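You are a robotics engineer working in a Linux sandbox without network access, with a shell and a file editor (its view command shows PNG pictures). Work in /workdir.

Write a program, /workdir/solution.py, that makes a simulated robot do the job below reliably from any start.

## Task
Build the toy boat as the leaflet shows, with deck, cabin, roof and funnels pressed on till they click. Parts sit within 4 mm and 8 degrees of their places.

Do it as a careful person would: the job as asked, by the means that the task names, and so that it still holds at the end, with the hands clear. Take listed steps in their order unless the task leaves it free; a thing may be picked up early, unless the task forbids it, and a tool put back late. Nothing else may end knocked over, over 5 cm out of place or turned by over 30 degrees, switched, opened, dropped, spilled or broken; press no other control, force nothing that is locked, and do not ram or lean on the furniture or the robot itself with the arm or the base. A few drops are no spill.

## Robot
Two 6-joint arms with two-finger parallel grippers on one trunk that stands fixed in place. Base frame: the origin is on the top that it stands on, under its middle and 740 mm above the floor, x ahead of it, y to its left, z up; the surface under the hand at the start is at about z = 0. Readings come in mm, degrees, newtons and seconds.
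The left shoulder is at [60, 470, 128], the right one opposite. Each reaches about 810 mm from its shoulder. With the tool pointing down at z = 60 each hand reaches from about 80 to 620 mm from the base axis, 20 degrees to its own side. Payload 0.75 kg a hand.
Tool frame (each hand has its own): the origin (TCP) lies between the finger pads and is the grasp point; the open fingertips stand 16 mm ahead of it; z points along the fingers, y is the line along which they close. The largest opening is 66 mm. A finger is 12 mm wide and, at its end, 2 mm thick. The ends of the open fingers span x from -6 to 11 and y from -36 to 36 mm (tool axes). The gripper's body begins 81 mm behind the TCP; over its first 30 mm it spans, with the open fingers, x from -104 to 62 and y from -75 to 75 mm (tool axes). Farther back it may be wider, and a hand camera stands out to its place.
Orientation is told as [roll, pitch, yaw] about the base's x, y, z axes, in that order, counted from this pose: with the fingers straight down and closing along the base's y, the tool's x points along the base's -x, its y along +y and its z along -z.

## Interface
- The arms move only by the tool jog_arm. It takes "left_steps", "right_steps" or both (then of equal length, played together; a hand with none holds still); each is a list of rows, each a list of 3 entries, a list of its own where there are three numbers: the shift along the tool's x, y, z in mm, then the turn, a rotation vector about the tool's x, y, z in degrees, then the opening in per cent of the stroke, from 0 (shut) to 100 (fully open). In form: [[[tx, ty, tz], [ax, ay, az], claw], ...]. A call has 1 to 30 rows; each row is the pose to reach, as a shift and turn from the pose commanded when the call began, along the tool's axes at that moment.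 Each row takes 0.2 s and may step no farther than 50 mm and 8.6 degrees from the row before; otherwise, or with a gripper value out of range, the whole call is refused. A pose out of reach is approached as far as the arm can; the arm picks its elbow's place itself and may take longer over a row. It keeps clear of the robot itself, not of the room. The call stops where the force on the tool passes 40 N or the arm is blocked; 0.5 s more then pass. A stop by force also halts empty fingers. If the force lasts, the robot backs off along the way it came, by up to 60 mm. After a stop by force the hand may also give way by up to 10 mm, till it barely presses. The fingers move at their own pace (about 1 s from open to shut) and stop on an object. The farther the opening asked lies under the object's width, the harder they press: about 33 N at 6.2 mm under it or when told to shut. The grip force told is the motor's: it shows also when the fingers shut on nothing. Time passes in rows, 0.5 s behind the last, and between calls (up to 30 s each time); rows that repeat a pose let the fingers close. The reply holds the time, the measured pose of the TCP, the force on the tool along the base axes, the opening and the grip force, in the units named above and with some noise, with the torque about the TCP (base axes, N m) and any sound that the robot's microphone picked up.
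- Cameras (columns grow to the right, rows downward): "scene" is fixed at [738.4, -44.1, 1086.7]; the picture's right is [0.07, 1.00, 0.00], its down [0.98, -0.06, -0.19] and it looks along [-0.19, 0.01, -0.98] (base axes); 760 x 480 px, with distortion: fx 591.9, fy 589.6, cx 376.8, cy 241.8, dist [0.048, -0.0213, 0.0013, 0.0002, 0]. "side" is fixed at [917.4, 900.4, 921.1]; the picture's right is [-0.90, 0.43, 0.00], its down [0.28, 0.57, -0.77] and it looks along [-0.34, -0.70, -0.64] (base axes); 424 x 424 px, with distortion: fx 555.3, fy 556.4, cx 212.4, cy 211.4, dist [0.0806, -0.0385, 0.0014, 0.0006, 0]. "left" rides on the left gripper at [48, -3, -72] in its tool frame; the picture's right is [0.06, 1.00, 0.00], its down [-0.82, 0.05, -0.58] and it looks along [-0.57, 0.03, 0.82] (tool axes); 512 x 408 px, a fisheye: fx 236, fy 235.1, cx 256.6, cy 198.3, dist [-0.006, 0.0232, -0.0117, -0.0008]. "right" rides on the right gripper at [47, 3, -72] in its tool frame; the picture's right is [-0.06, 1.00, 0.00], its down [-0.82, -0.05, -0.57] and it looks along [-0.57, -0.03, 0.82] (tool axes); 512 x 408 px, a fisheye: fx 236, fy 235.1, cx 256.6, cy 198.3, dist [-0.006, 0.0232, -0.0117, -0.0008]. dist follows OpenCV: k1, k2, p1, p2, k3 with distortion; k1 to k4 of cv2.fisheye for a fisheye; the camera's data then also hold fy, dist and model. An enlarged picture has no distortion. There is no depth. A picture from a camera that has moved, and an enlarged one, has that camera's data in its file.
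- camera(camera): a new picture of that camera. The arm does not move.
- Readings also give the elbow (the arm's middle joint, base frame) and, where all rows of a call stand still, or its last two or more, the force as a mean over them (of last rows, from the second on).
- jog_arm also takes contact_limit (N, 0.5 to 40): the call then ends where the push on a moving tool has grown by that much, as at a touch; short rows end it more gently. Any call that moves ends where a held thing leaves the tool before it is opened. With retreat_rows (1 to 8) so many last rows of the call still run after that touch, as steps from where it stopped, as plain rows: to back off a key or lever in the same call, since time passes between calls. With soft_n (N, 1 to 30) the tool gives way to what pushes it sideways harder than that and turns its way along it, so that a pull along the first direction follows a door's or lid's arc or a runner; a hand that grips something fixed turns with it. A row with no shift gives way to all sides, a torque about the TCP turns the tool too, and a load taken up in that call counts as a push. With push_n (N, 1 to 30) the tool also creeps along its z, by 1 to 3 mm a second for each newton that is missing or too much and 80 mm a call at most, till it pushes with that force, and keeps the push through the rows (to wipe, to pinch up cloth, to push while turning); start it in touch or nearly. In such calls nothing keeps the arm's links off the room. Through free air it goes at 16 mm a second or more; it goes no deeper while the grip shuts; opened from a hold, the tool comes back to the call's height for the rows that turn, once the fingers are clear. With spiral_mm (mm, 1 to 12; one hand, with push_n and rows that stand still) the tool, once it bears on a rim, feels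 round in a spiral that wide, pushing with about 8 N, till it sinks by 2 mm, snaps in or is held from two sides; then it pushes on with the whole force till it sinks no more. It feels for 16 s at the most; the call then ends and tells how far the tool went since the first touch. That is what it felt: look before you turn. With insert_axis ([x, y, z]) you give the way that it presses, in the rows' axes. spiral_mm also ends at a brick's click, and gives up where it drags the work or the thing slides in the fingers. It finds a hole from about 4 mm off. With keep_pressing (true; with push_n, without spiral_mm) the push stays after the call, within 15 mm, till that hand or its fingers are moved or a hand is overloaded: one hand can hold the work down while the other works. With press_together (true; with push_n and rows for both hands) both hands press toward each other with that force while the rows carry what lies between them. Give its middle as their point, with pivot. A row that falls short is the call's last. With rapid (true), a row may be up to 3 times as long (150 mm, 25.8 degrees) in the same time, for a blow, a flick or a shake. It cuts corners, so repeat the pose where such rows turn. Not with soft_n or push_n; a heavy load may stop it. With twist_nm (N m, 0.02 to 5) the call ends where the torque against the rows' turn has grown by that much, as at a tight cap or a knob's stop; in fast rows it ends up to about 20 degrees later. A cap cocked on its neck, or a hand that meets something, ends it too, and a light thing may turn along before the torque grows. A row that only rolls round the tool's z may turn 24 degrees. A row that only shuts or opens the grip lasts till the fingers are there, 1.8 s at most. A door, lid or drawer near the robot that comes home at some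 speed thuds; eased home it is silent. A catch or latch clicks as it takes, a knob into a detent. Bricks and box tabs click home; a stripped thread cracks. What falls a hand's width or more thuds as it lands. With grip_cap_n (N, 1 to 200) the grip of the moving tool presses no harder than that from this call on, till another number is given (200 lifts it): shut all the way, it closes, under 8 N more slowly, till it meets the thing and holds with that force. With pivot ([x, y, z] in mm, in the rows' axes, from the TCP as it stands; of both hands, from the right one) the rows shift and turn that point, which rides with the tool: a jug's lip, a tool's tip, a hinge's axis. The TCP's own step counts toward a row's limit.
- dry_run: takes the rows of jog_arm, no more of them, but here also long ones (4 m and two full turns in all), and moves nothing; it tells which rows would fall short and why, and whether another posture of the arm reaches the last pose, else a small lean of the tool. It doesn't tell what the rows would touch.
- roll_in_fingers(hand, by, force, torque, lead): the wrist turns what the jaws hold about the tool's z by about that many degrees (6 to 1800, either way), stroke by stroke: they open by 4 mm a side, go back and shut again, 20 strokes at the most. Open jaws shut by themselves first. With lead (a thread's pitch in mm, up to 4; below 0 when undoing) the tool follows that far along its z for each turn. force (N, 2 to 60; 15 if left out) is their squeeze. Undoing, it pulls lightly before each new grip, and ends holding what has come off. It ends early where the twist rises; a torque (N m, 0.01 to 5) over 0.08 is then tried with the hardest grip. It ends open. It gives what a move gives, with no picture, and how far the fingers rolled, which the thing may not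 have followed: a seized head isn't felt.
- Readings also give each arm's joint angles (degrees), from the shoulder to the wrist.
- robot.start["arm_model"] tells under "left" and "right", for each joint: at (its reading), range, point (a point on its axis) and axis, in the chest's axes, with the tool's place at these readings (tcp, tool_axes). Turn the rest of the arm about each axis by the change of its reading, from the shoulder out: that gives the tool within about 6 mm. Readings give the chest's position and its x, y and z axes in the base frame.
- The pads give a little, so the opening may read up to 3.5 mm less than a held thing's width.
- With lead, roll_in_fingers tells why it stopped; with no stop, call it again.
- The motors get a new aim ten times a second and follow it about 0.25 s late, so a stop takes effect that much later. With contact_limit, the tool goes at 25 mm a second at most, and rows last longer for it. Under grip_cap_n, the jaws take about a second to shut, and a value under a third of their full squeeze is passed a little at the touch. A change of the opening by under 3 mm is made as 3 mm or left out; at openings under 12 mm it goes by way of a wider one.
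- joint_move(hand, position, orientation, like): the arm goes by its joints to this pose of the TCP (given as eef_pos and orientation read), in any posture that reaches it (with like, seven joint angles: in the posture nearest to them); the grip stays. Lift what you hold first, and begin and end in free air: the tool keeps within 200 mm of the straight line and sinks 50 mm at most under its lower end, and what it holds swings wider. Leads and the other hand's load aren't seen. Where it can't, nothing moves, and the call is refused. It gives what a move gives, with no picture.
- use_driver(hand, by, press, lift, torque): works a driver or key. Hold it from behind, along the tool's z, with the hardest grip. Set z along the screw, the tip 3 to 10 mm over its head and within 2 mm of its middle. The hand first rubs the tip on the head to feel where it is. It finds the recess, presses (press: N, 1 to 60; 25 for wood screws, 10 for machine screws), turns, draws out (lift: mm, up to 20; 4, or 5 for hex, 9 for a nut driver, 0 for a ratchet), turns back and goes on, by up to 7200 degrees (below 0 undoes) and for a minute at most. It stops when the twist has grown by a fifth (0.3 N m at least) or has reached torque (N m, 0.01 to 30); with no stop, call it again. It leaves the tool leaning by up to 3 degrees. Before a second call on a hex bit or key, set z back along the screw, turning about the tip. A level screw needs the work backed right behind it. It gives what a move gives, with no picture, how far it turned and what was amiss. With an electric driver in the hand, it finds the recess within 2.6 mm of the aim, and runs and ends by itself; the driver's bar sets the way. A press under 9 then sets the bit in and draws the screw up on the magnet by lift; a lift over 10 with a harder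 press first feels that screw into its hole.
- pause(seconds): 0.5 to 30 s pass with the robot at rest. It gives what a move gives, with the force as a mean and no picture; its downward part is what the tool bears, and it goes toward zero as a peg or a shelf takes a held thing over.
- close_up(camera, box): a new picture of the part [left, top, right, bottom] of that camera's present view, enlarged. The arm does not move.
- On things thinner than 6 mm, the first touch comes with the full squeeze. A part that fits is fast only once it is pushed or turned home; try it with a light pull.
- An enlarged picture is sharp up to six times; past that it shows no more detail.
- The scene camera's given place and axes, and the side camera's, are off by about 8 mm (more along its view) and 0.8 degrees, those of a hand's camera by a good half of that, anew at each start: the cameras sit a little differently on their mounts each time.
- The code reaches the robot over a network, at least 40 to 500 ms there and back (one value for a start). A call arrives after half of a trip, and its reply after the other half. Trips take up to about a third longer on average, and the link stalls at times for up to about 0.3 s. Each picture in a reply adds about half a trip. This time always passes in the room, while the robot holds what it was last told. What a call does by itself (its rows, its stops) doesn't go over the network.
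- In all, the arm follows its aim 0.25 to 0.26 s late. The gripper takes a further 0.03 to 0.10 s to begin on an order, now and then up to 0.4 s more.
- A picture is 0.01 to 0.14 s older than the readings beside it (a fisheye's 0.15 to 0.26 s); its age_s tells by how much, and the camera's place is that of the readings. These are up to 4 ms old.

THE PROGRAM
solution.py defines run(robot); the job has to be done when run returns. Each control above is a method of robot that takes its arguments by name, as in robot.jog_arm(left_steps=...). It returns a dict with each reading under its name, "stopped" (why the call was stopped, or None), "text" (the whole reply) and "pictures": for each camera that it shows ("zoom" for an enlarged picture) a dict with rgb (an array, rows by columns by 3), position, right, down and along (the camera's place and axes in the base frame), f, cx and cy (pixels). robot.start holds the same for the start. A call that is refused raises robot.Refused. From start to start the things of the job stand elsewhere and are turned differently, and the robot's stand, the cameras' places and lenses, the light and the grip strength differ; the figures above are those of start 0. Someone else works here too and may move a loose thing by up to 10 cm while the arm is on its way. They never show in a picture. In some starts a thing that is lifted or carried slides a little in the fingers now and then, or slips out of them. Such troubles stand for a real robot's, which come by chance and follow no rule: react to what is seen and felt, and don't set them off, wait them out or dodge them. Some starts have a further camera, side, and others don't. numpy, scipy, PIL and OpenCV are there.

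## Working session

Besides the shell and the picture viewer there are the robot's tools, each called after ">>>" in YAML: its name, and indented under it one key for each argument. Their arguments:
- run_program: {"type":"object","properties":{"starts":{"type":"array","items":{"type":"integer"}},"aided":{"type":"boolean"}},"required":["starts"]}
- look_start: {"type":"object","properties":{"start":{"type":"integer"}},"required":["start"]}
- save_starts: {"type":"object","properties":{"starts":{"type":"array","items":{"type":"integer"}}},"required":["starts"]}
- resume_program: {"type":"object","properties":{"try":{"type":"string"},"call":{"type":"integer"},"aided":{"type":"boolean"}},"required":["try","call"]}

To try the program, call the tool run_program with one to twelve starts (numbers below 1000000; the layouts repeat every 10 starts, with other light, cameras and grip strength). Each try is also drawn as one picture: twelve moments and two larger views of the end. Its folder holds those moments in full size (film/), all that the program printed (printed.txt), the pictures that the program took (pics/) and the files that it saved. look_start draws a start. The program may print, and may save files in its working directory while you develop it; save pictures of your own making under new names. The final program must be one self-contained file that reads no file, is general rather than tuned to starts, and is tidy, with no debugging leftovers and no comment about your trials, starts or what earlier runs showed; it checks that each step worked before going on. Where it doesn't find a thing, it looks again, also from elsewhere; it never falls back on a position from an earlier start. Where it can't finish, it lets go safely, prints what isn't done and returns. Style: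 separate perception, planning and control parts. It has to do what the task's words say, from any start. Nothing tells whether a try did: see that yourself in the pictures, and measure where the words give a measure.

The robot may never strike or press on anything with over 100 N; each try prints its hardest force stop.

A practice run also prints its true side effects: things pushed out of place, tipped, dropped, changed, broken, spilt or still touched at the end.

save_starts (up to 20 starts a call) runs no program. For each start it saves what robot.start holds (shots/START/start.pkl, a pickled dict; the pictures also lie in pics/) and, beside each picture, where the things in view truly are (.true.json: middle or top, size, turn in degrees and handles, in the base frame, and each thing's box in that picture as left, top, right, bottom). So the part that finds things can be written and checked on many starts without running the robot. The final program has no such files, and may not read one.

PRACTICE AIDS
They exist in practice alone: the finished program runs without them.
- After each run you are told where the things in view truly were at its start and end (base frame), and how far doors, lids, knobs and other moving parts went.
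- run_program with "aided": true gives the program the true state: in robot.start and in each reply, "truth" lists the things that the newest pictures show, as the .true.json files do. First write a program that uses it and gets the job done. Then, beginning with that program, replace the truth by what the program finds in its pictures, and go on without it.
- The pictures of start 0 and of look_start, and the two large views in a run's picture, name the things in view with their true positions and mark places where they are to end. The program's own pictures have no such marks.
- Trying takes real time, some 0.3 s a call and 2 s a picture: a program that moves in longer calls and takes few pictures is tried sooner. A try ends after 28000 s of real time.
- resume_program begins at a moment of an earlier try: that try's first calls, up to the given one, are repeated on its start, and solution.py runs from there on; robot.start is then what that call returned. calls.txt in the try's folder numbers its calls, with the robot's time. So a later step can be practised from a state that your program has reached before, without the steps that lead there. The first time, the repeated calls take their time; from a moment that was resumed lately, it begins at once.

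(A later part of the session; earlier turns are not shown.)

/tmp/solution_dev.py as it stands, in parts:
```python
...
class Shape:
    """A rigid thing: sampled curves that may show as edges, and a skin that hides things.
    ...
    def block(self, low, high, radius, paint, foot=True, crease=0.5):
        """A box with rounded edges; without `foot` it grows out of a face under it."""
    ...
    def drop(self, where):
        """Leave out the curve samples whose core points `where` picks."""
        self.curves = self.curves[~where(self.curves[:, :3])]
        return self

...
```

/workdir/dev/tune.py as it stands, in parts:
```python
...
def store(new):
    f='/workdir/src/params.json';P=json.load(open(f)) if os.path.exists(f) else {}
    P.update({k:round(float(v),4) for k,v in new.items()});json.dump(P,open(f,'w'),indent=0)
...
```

View /workdir/v/b.png

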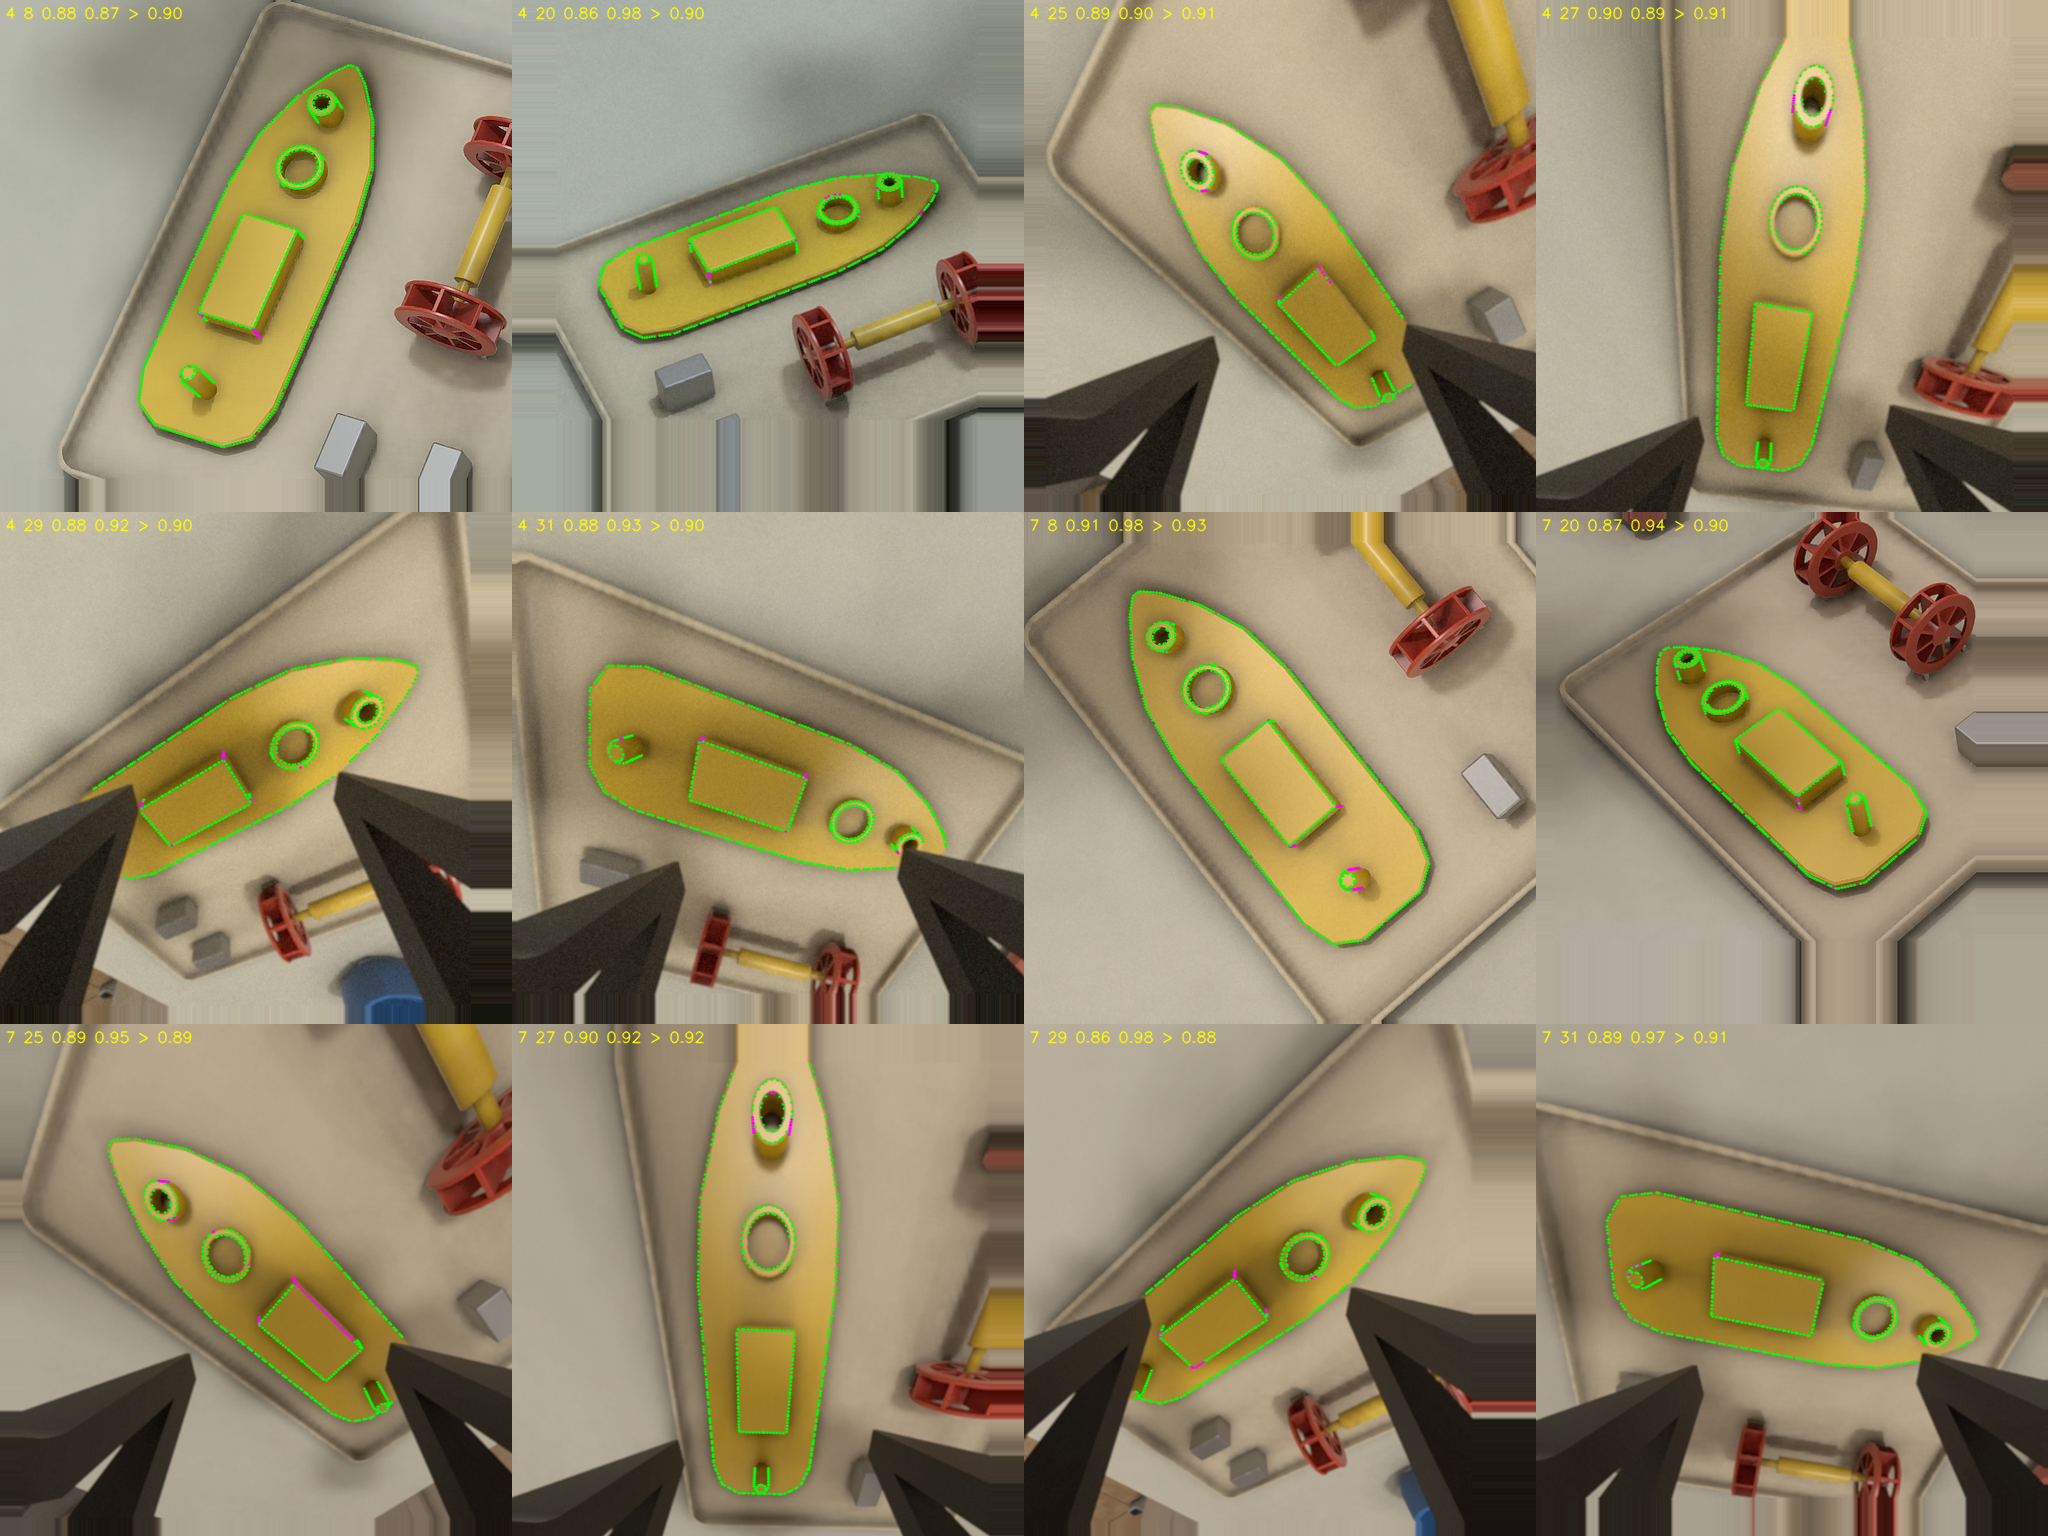

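View /workdir/v/a.png

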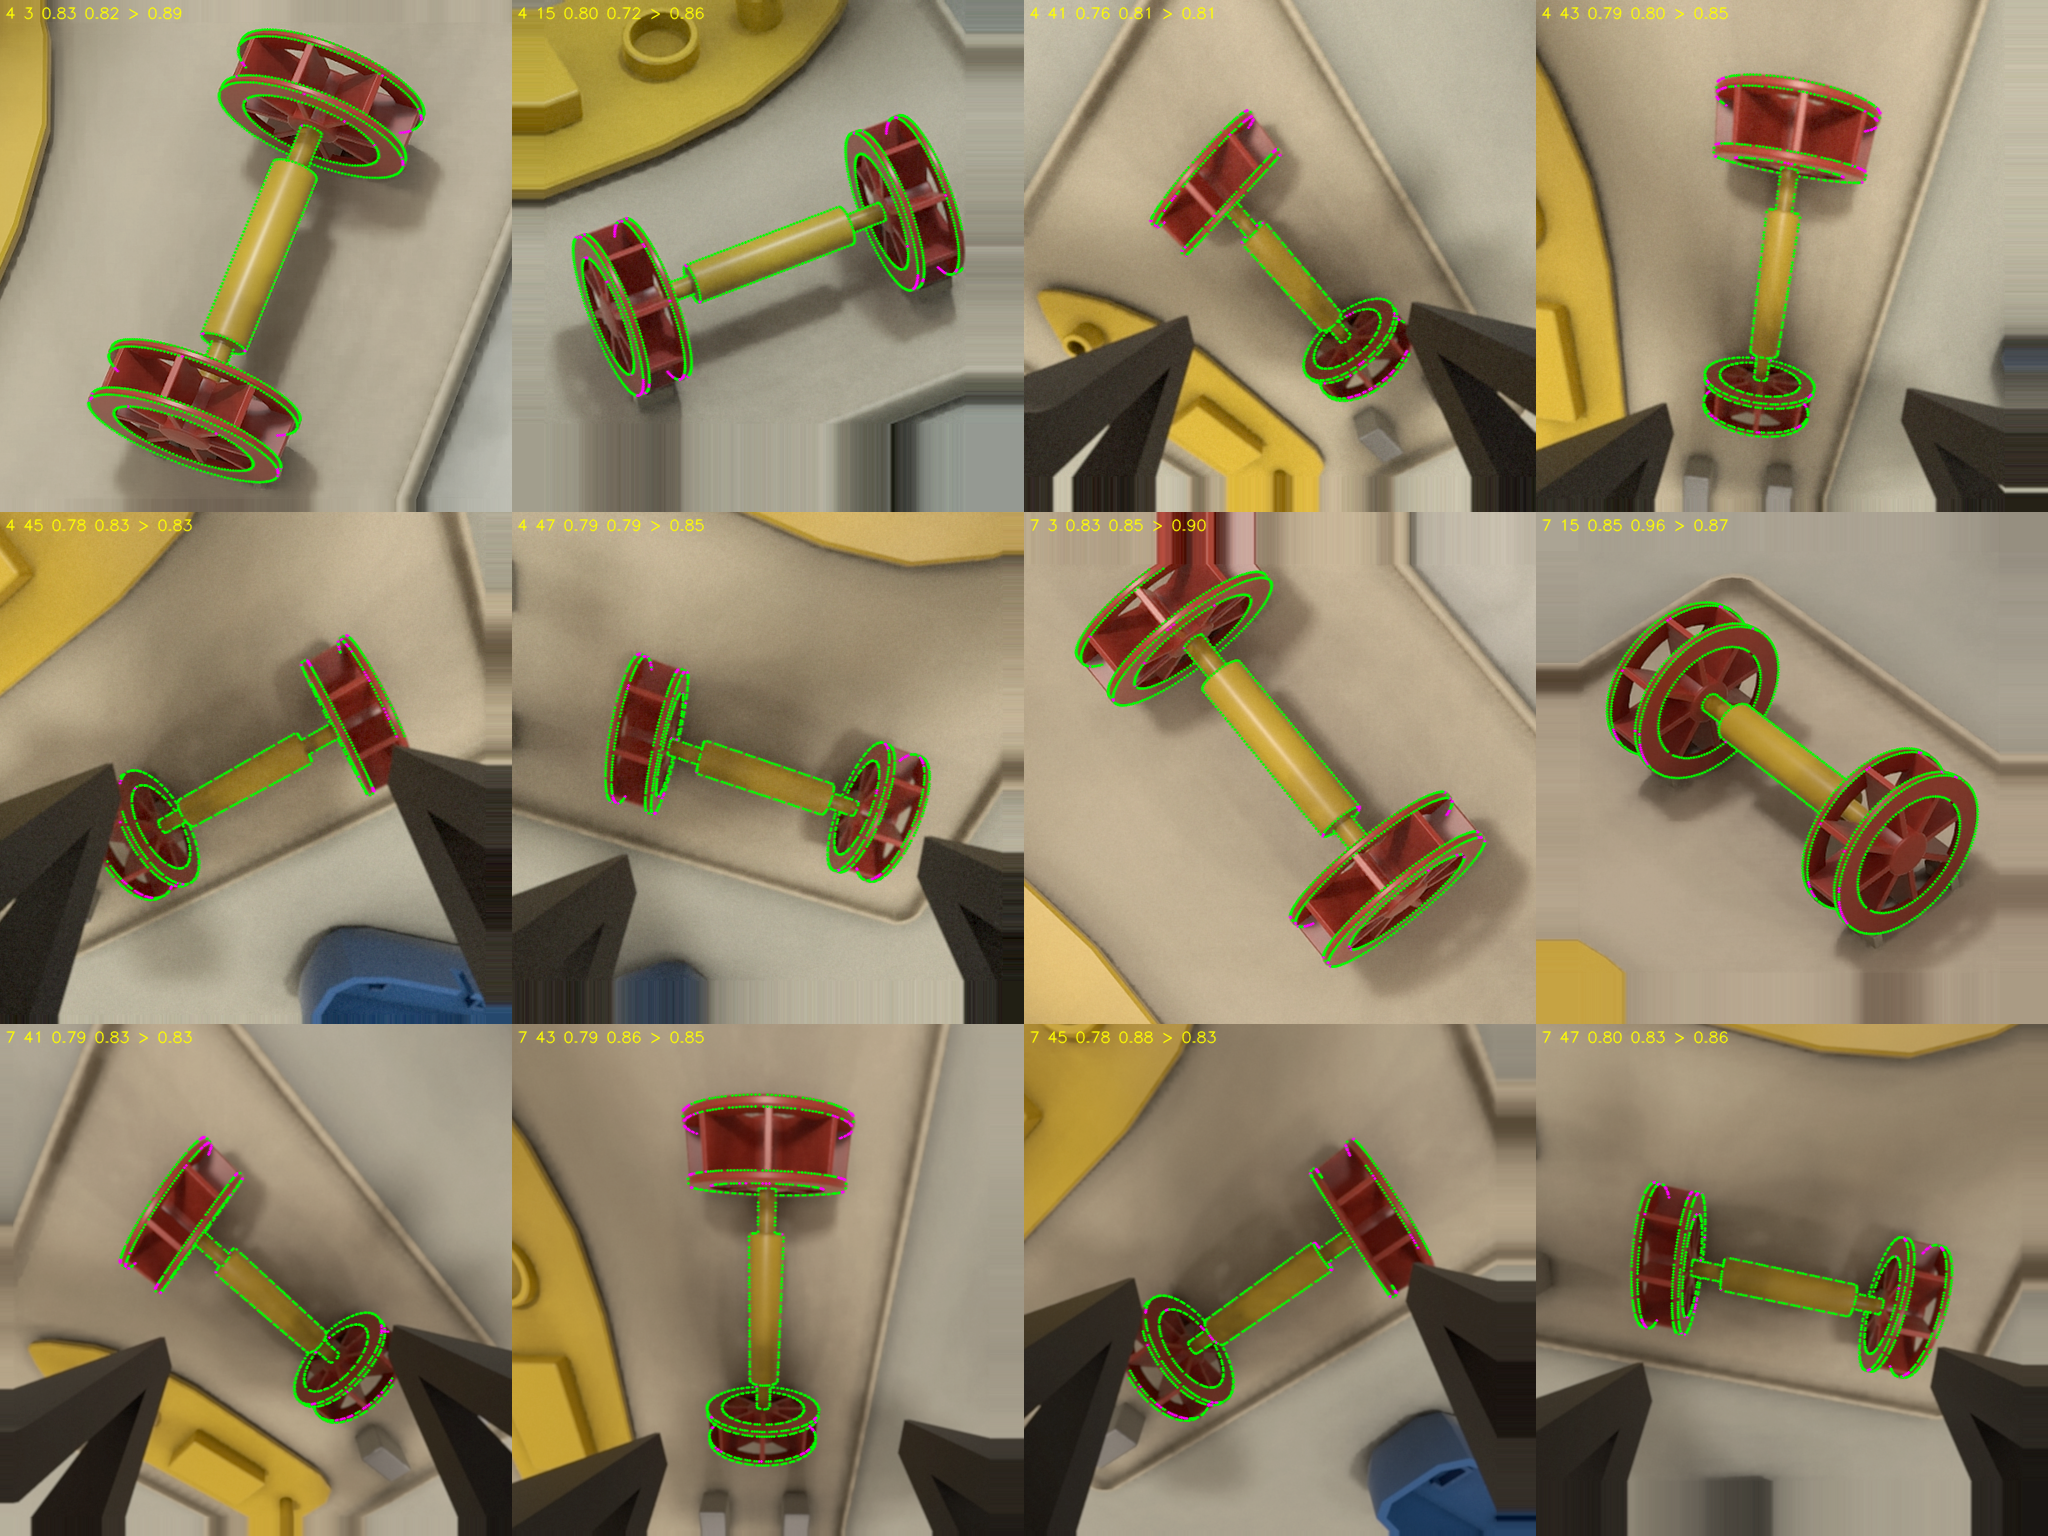

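```bash
cd /workdir; python - <<'EOF'
import sys;sys.path.insert(0,'dev')
from tune import store
store(dict(POST=-81,CUP=41,SOCK=75,d_sx=.995,d_sy=.985))
EOF
python dev/t_part.py deck d_l,DTOP,d_y0,d_x1,d_y1,d_x2,d_y2,d_x3,d_x4,d_y4,d_x5,d_y5,d_x6,d_y6,d_y7,p_top store | tail -2; python dev/t_part.py axle w_3 store| tail -1;  python dev/t_part.py ballast g_x,g_y,g_z | tail -2; cp v/a.png v/b.png; python dev/t_part.py 'boat cabin' e_x,r_z | tail -2;  cp v/a.png v/c.png; python dev/t_part.py 'roof' t_x,q_top | tail -2
python - <<'EOF'
import cv2
for f in 'abc':
    a=cv2.imread(f'/workdir/v/{f}.png');cv2.imwrite(f'/workdir/v/{f}.png',cv2.resize(a,None,fx=.75,fy=.75,interpolation=cv2.INTER_AREA))
EOF
```

```text
7 match 0.894 step 0.03
d_sx 0.99>1.00(0.00)  d_sy 0.98>0.98(0.00)  d_z0 4.00>4.94(0.21)  d_z1 7.00>6.93(0.21)  d_bx 28.00>27.82(0.07)  d_by 15.00>14.75(0.06)  d_bz 20.00>21.15(0.17)  d_br 1.00>0.38(0.27)  p_r 4.70>4.87(0.06)  p_z 32.00>30.72(0.54)  p_r2 3.50>3.27(0.06)  c_ro 12.20>11.89(0.03)  c_z 16.00>16.42(0.17)  c_ri 9.80>9.39(0.03)  s_ro 7.00>7.06(0.03)  s_z 24.00>23.58(0.20)  s_ri 4.50>4.15(0.05)  POST -81.00>-80.82(0.10)  CABX -20.00>-19.87(0.08)  CUP 41.00>41.27(0.09)  SOCK 75.00>75.30(0.10)
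a_r 6.00>6.09(0.01)  a_l 28.00>25.88(0.03)  a_rod 3.30>2.93(0.02)  w_0 38.00>37.66(0.02)  w_1 40.00>39.78(0.02)  w_2 51.50>51.49(0.02)  w_ri 19.50>18.75(0.03)  w_ro 26.00>25.50(0.02)
7 match 0.757 step 0.04
g_r 0.80>1.44(0.12)
7 match 0.781 step 0.17
e_y 20.00>19.95(0.02)  e_r 2.50>2.71(0.14)  r_x 17.00>16.64(0.05)  r_y 10.00>9.21(0.04)  r_r 1.00>2.63(0.18)  o_r 5.30>5.50(0.03)  o_h 0.50>0.89(0.03)  o_ri 3.80>3.87(0.04)  o_x 20.00>19.03(0.04)  o_z 20.00>21.33(0.10)  CTOP 34.00>34.25(0.11)
7 match 0.872 step 0.23
t_y 25.00>24.94(0.02)  t_r 2.50>4.20(0.19)  q_r 4.70>4.90(0.03)  q_z 19.00>18.13(0.22)  q_r2 3.50>3.54(0.02)  RTOP 10.00>10.54(0.15)  PEG 18.50>19.99(0.03)
```

View /workdir/v/b.png

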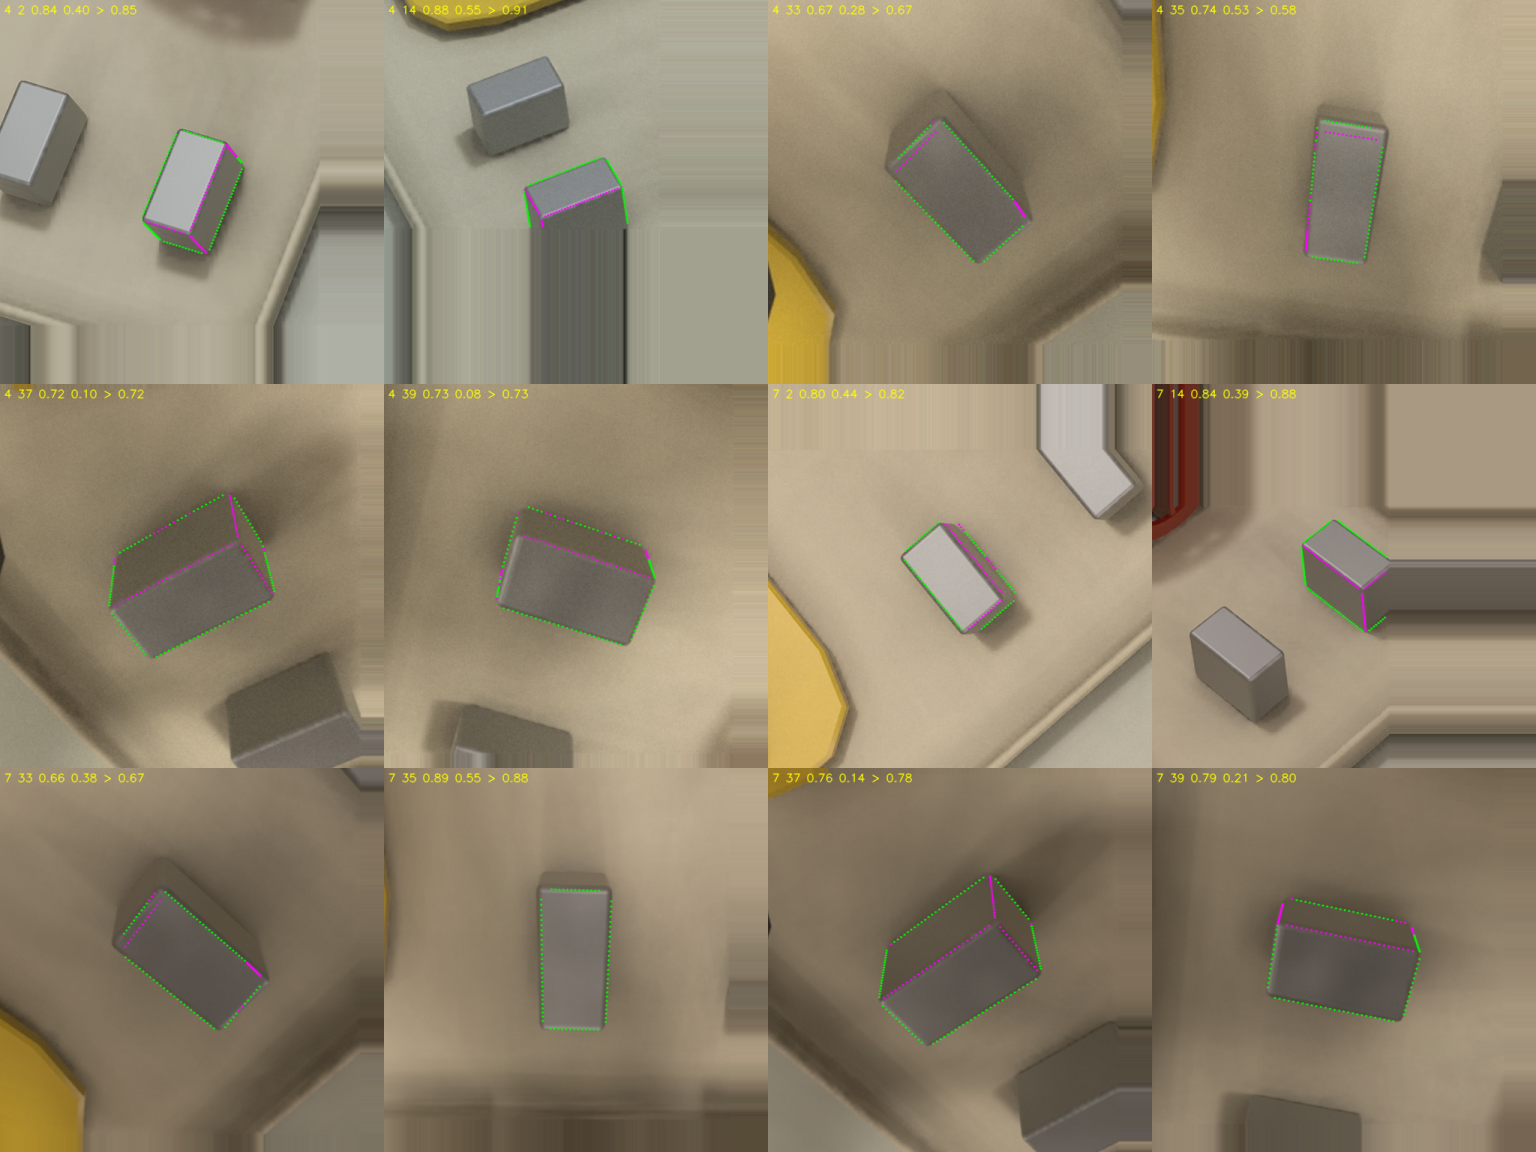

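View /workdir/v/c.png

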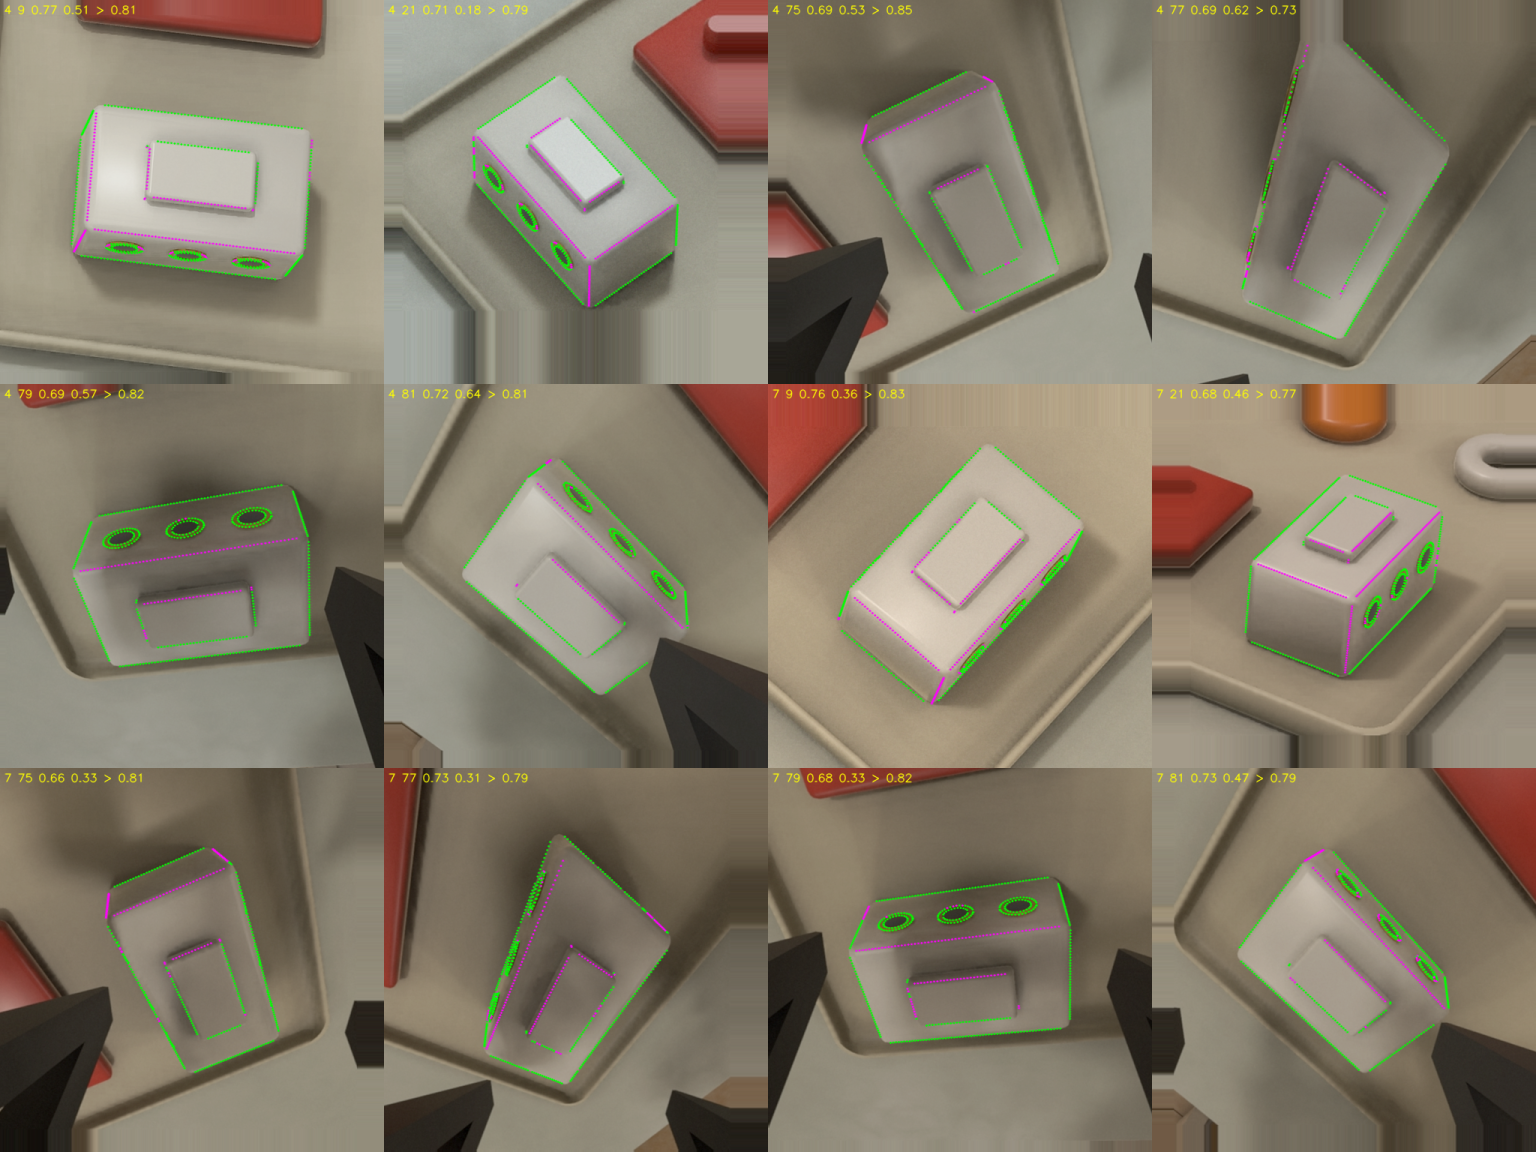

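View /workdir/v/a.png

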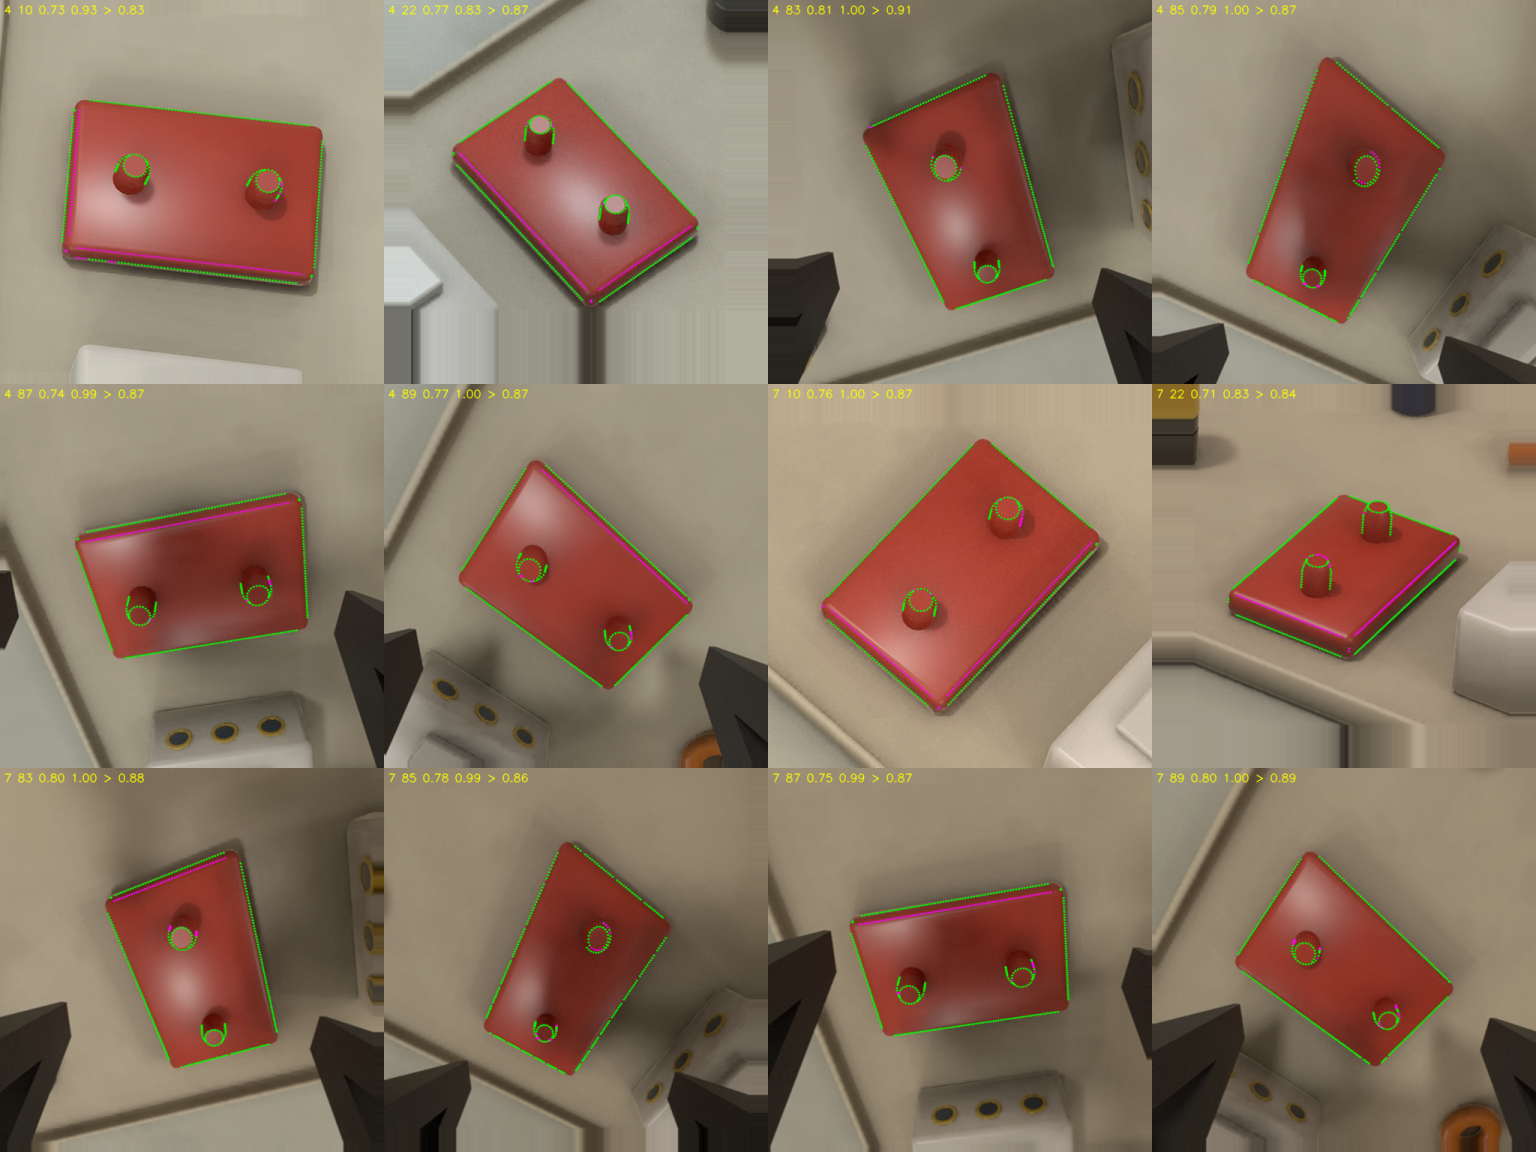

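```bash
cd /workdir; python - <<'EOF'
import re
f='/workdir/src/30_models.tpl';t=open(f).read()
t=t.replace("""    return Shape().block((-<g_x=15>, -<g_y=8>, 0), (<g_x>, <g_y>, <g_z=22>), <g_r=0.8>, GREY, crease=1.0)
""","""    \"\"\"Its glossy sides mirror what is round it, so only the top counts as grey.\"\"\"
    shape = Shape().block((-<g_x=15>, -<g_y=8>, 0), (<g_x>, <g_y>, 21), <g_r=0.8>, PLAIN, crease=0.5)
    shape.drop(lambda p: p[:, 2] > 19.9)
    return shape.block((-<g_tx=14.8>, -<g_ty=7.8>, <g_z0=20.4>), (<g_tx>, <g_ty>, <g_z=22>), 0.7, GREY, crease=0)
""")
open(f,'w').write(t)
EOF
python dev/t_part.py 'boat cabin' e_x,r_z store| tail -1 >/dev/null;python dev/t_part.py 'roof' t_x,q_top store | tail -1 >/dev/null
python dev/t_part.py ballast g_x,g_y,g_z,g_r | tail -2; cp v/a.png v/b.png; python dev/t_part.py 'funnel' u_top | tail -2;  cp v/a.png v/c.png; python dev/t_part.py 'orange' l_z | tail -2; cp v/a.png v/d.png;  python dev/t_part.py 'captain' m_top | tail -2; cp v/a.png v/e.png;  python dev/t_part.py 'mast' s_top | tail -2
cat > dev/shrink.py <<'EOF'
import cv2,sys
s=float(sys.argv[1])
for f in sys.argv[2]:
    a=cv2.imread(f'/workdir/v/{f}.png');cv2.imwrite(f'/workdir/v/{f}.png',cv2.resize(a,None,fx=s,fy=s,interpolation=cv2.INTER_AREA))
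EOF
python dev/shrink.py .6 abcde
```

```text
7 match 0.735 step 0.03
g_tx 14.80>14.83(0.04)  g_ty 7.80>7.76(0.03)  g_z0 20.40>21.50(0.15)
7 match 0.784 step 0.76
u_r 10.00>9.99(0.06)  u_f 0.50>-0.02(0.00)  u_rb 10.20>10.46(0.04)  u_b0 20.00>19.78(1.58)  u_b1 26.00>26.74(0.15)  u_rt 10.50>10.47(0.05)  u_ft 0.80>1.19(0.12)  u_ri 7.50>7.79(0.03)
7 match 0.910 step 0.01
l_ri 6.00>6.56(0.03)  l_fi 4.50>4.15(0.15)  l_ro 16.00>16.33(0.06)  l_fo 4.80>4.06(0.11)
7 match 0.774 step 0.09
m_r 9.00>8.92(0.04)  m_f 1.00>2.27(0.39)  m_z 24.00>22.61(0.84)  m_fs 5.00>3.57(1.15)  m_rh 7.40>7.38(0.05)  m_zh 23.00>24.11(0.38)  m_fh 3.00>4.75(0.63)  m_zc 36.00>36.34(0.10)  m_rc 8.50>8.27(0.04)  m_fc 1.70>0.10(0.14)
7 match 0.795 step 0.02
s_r 3.90>3.82(0.03)  s_f 1.00>-0.51(0.00)  s_z0 48.00>47.86(0.40)  s_rc 9.50>9.31(0.04)  s_fc 2.00>1.80(0.43)  s_z1 63.00>62.30(0.37)  s_r2 4.00>3.99(0.03)  s_z2 82.00>82.98(0.46)  s_rk 6.00>5.84(0.04)  s_fk 2.00>1.72(0.36)
```

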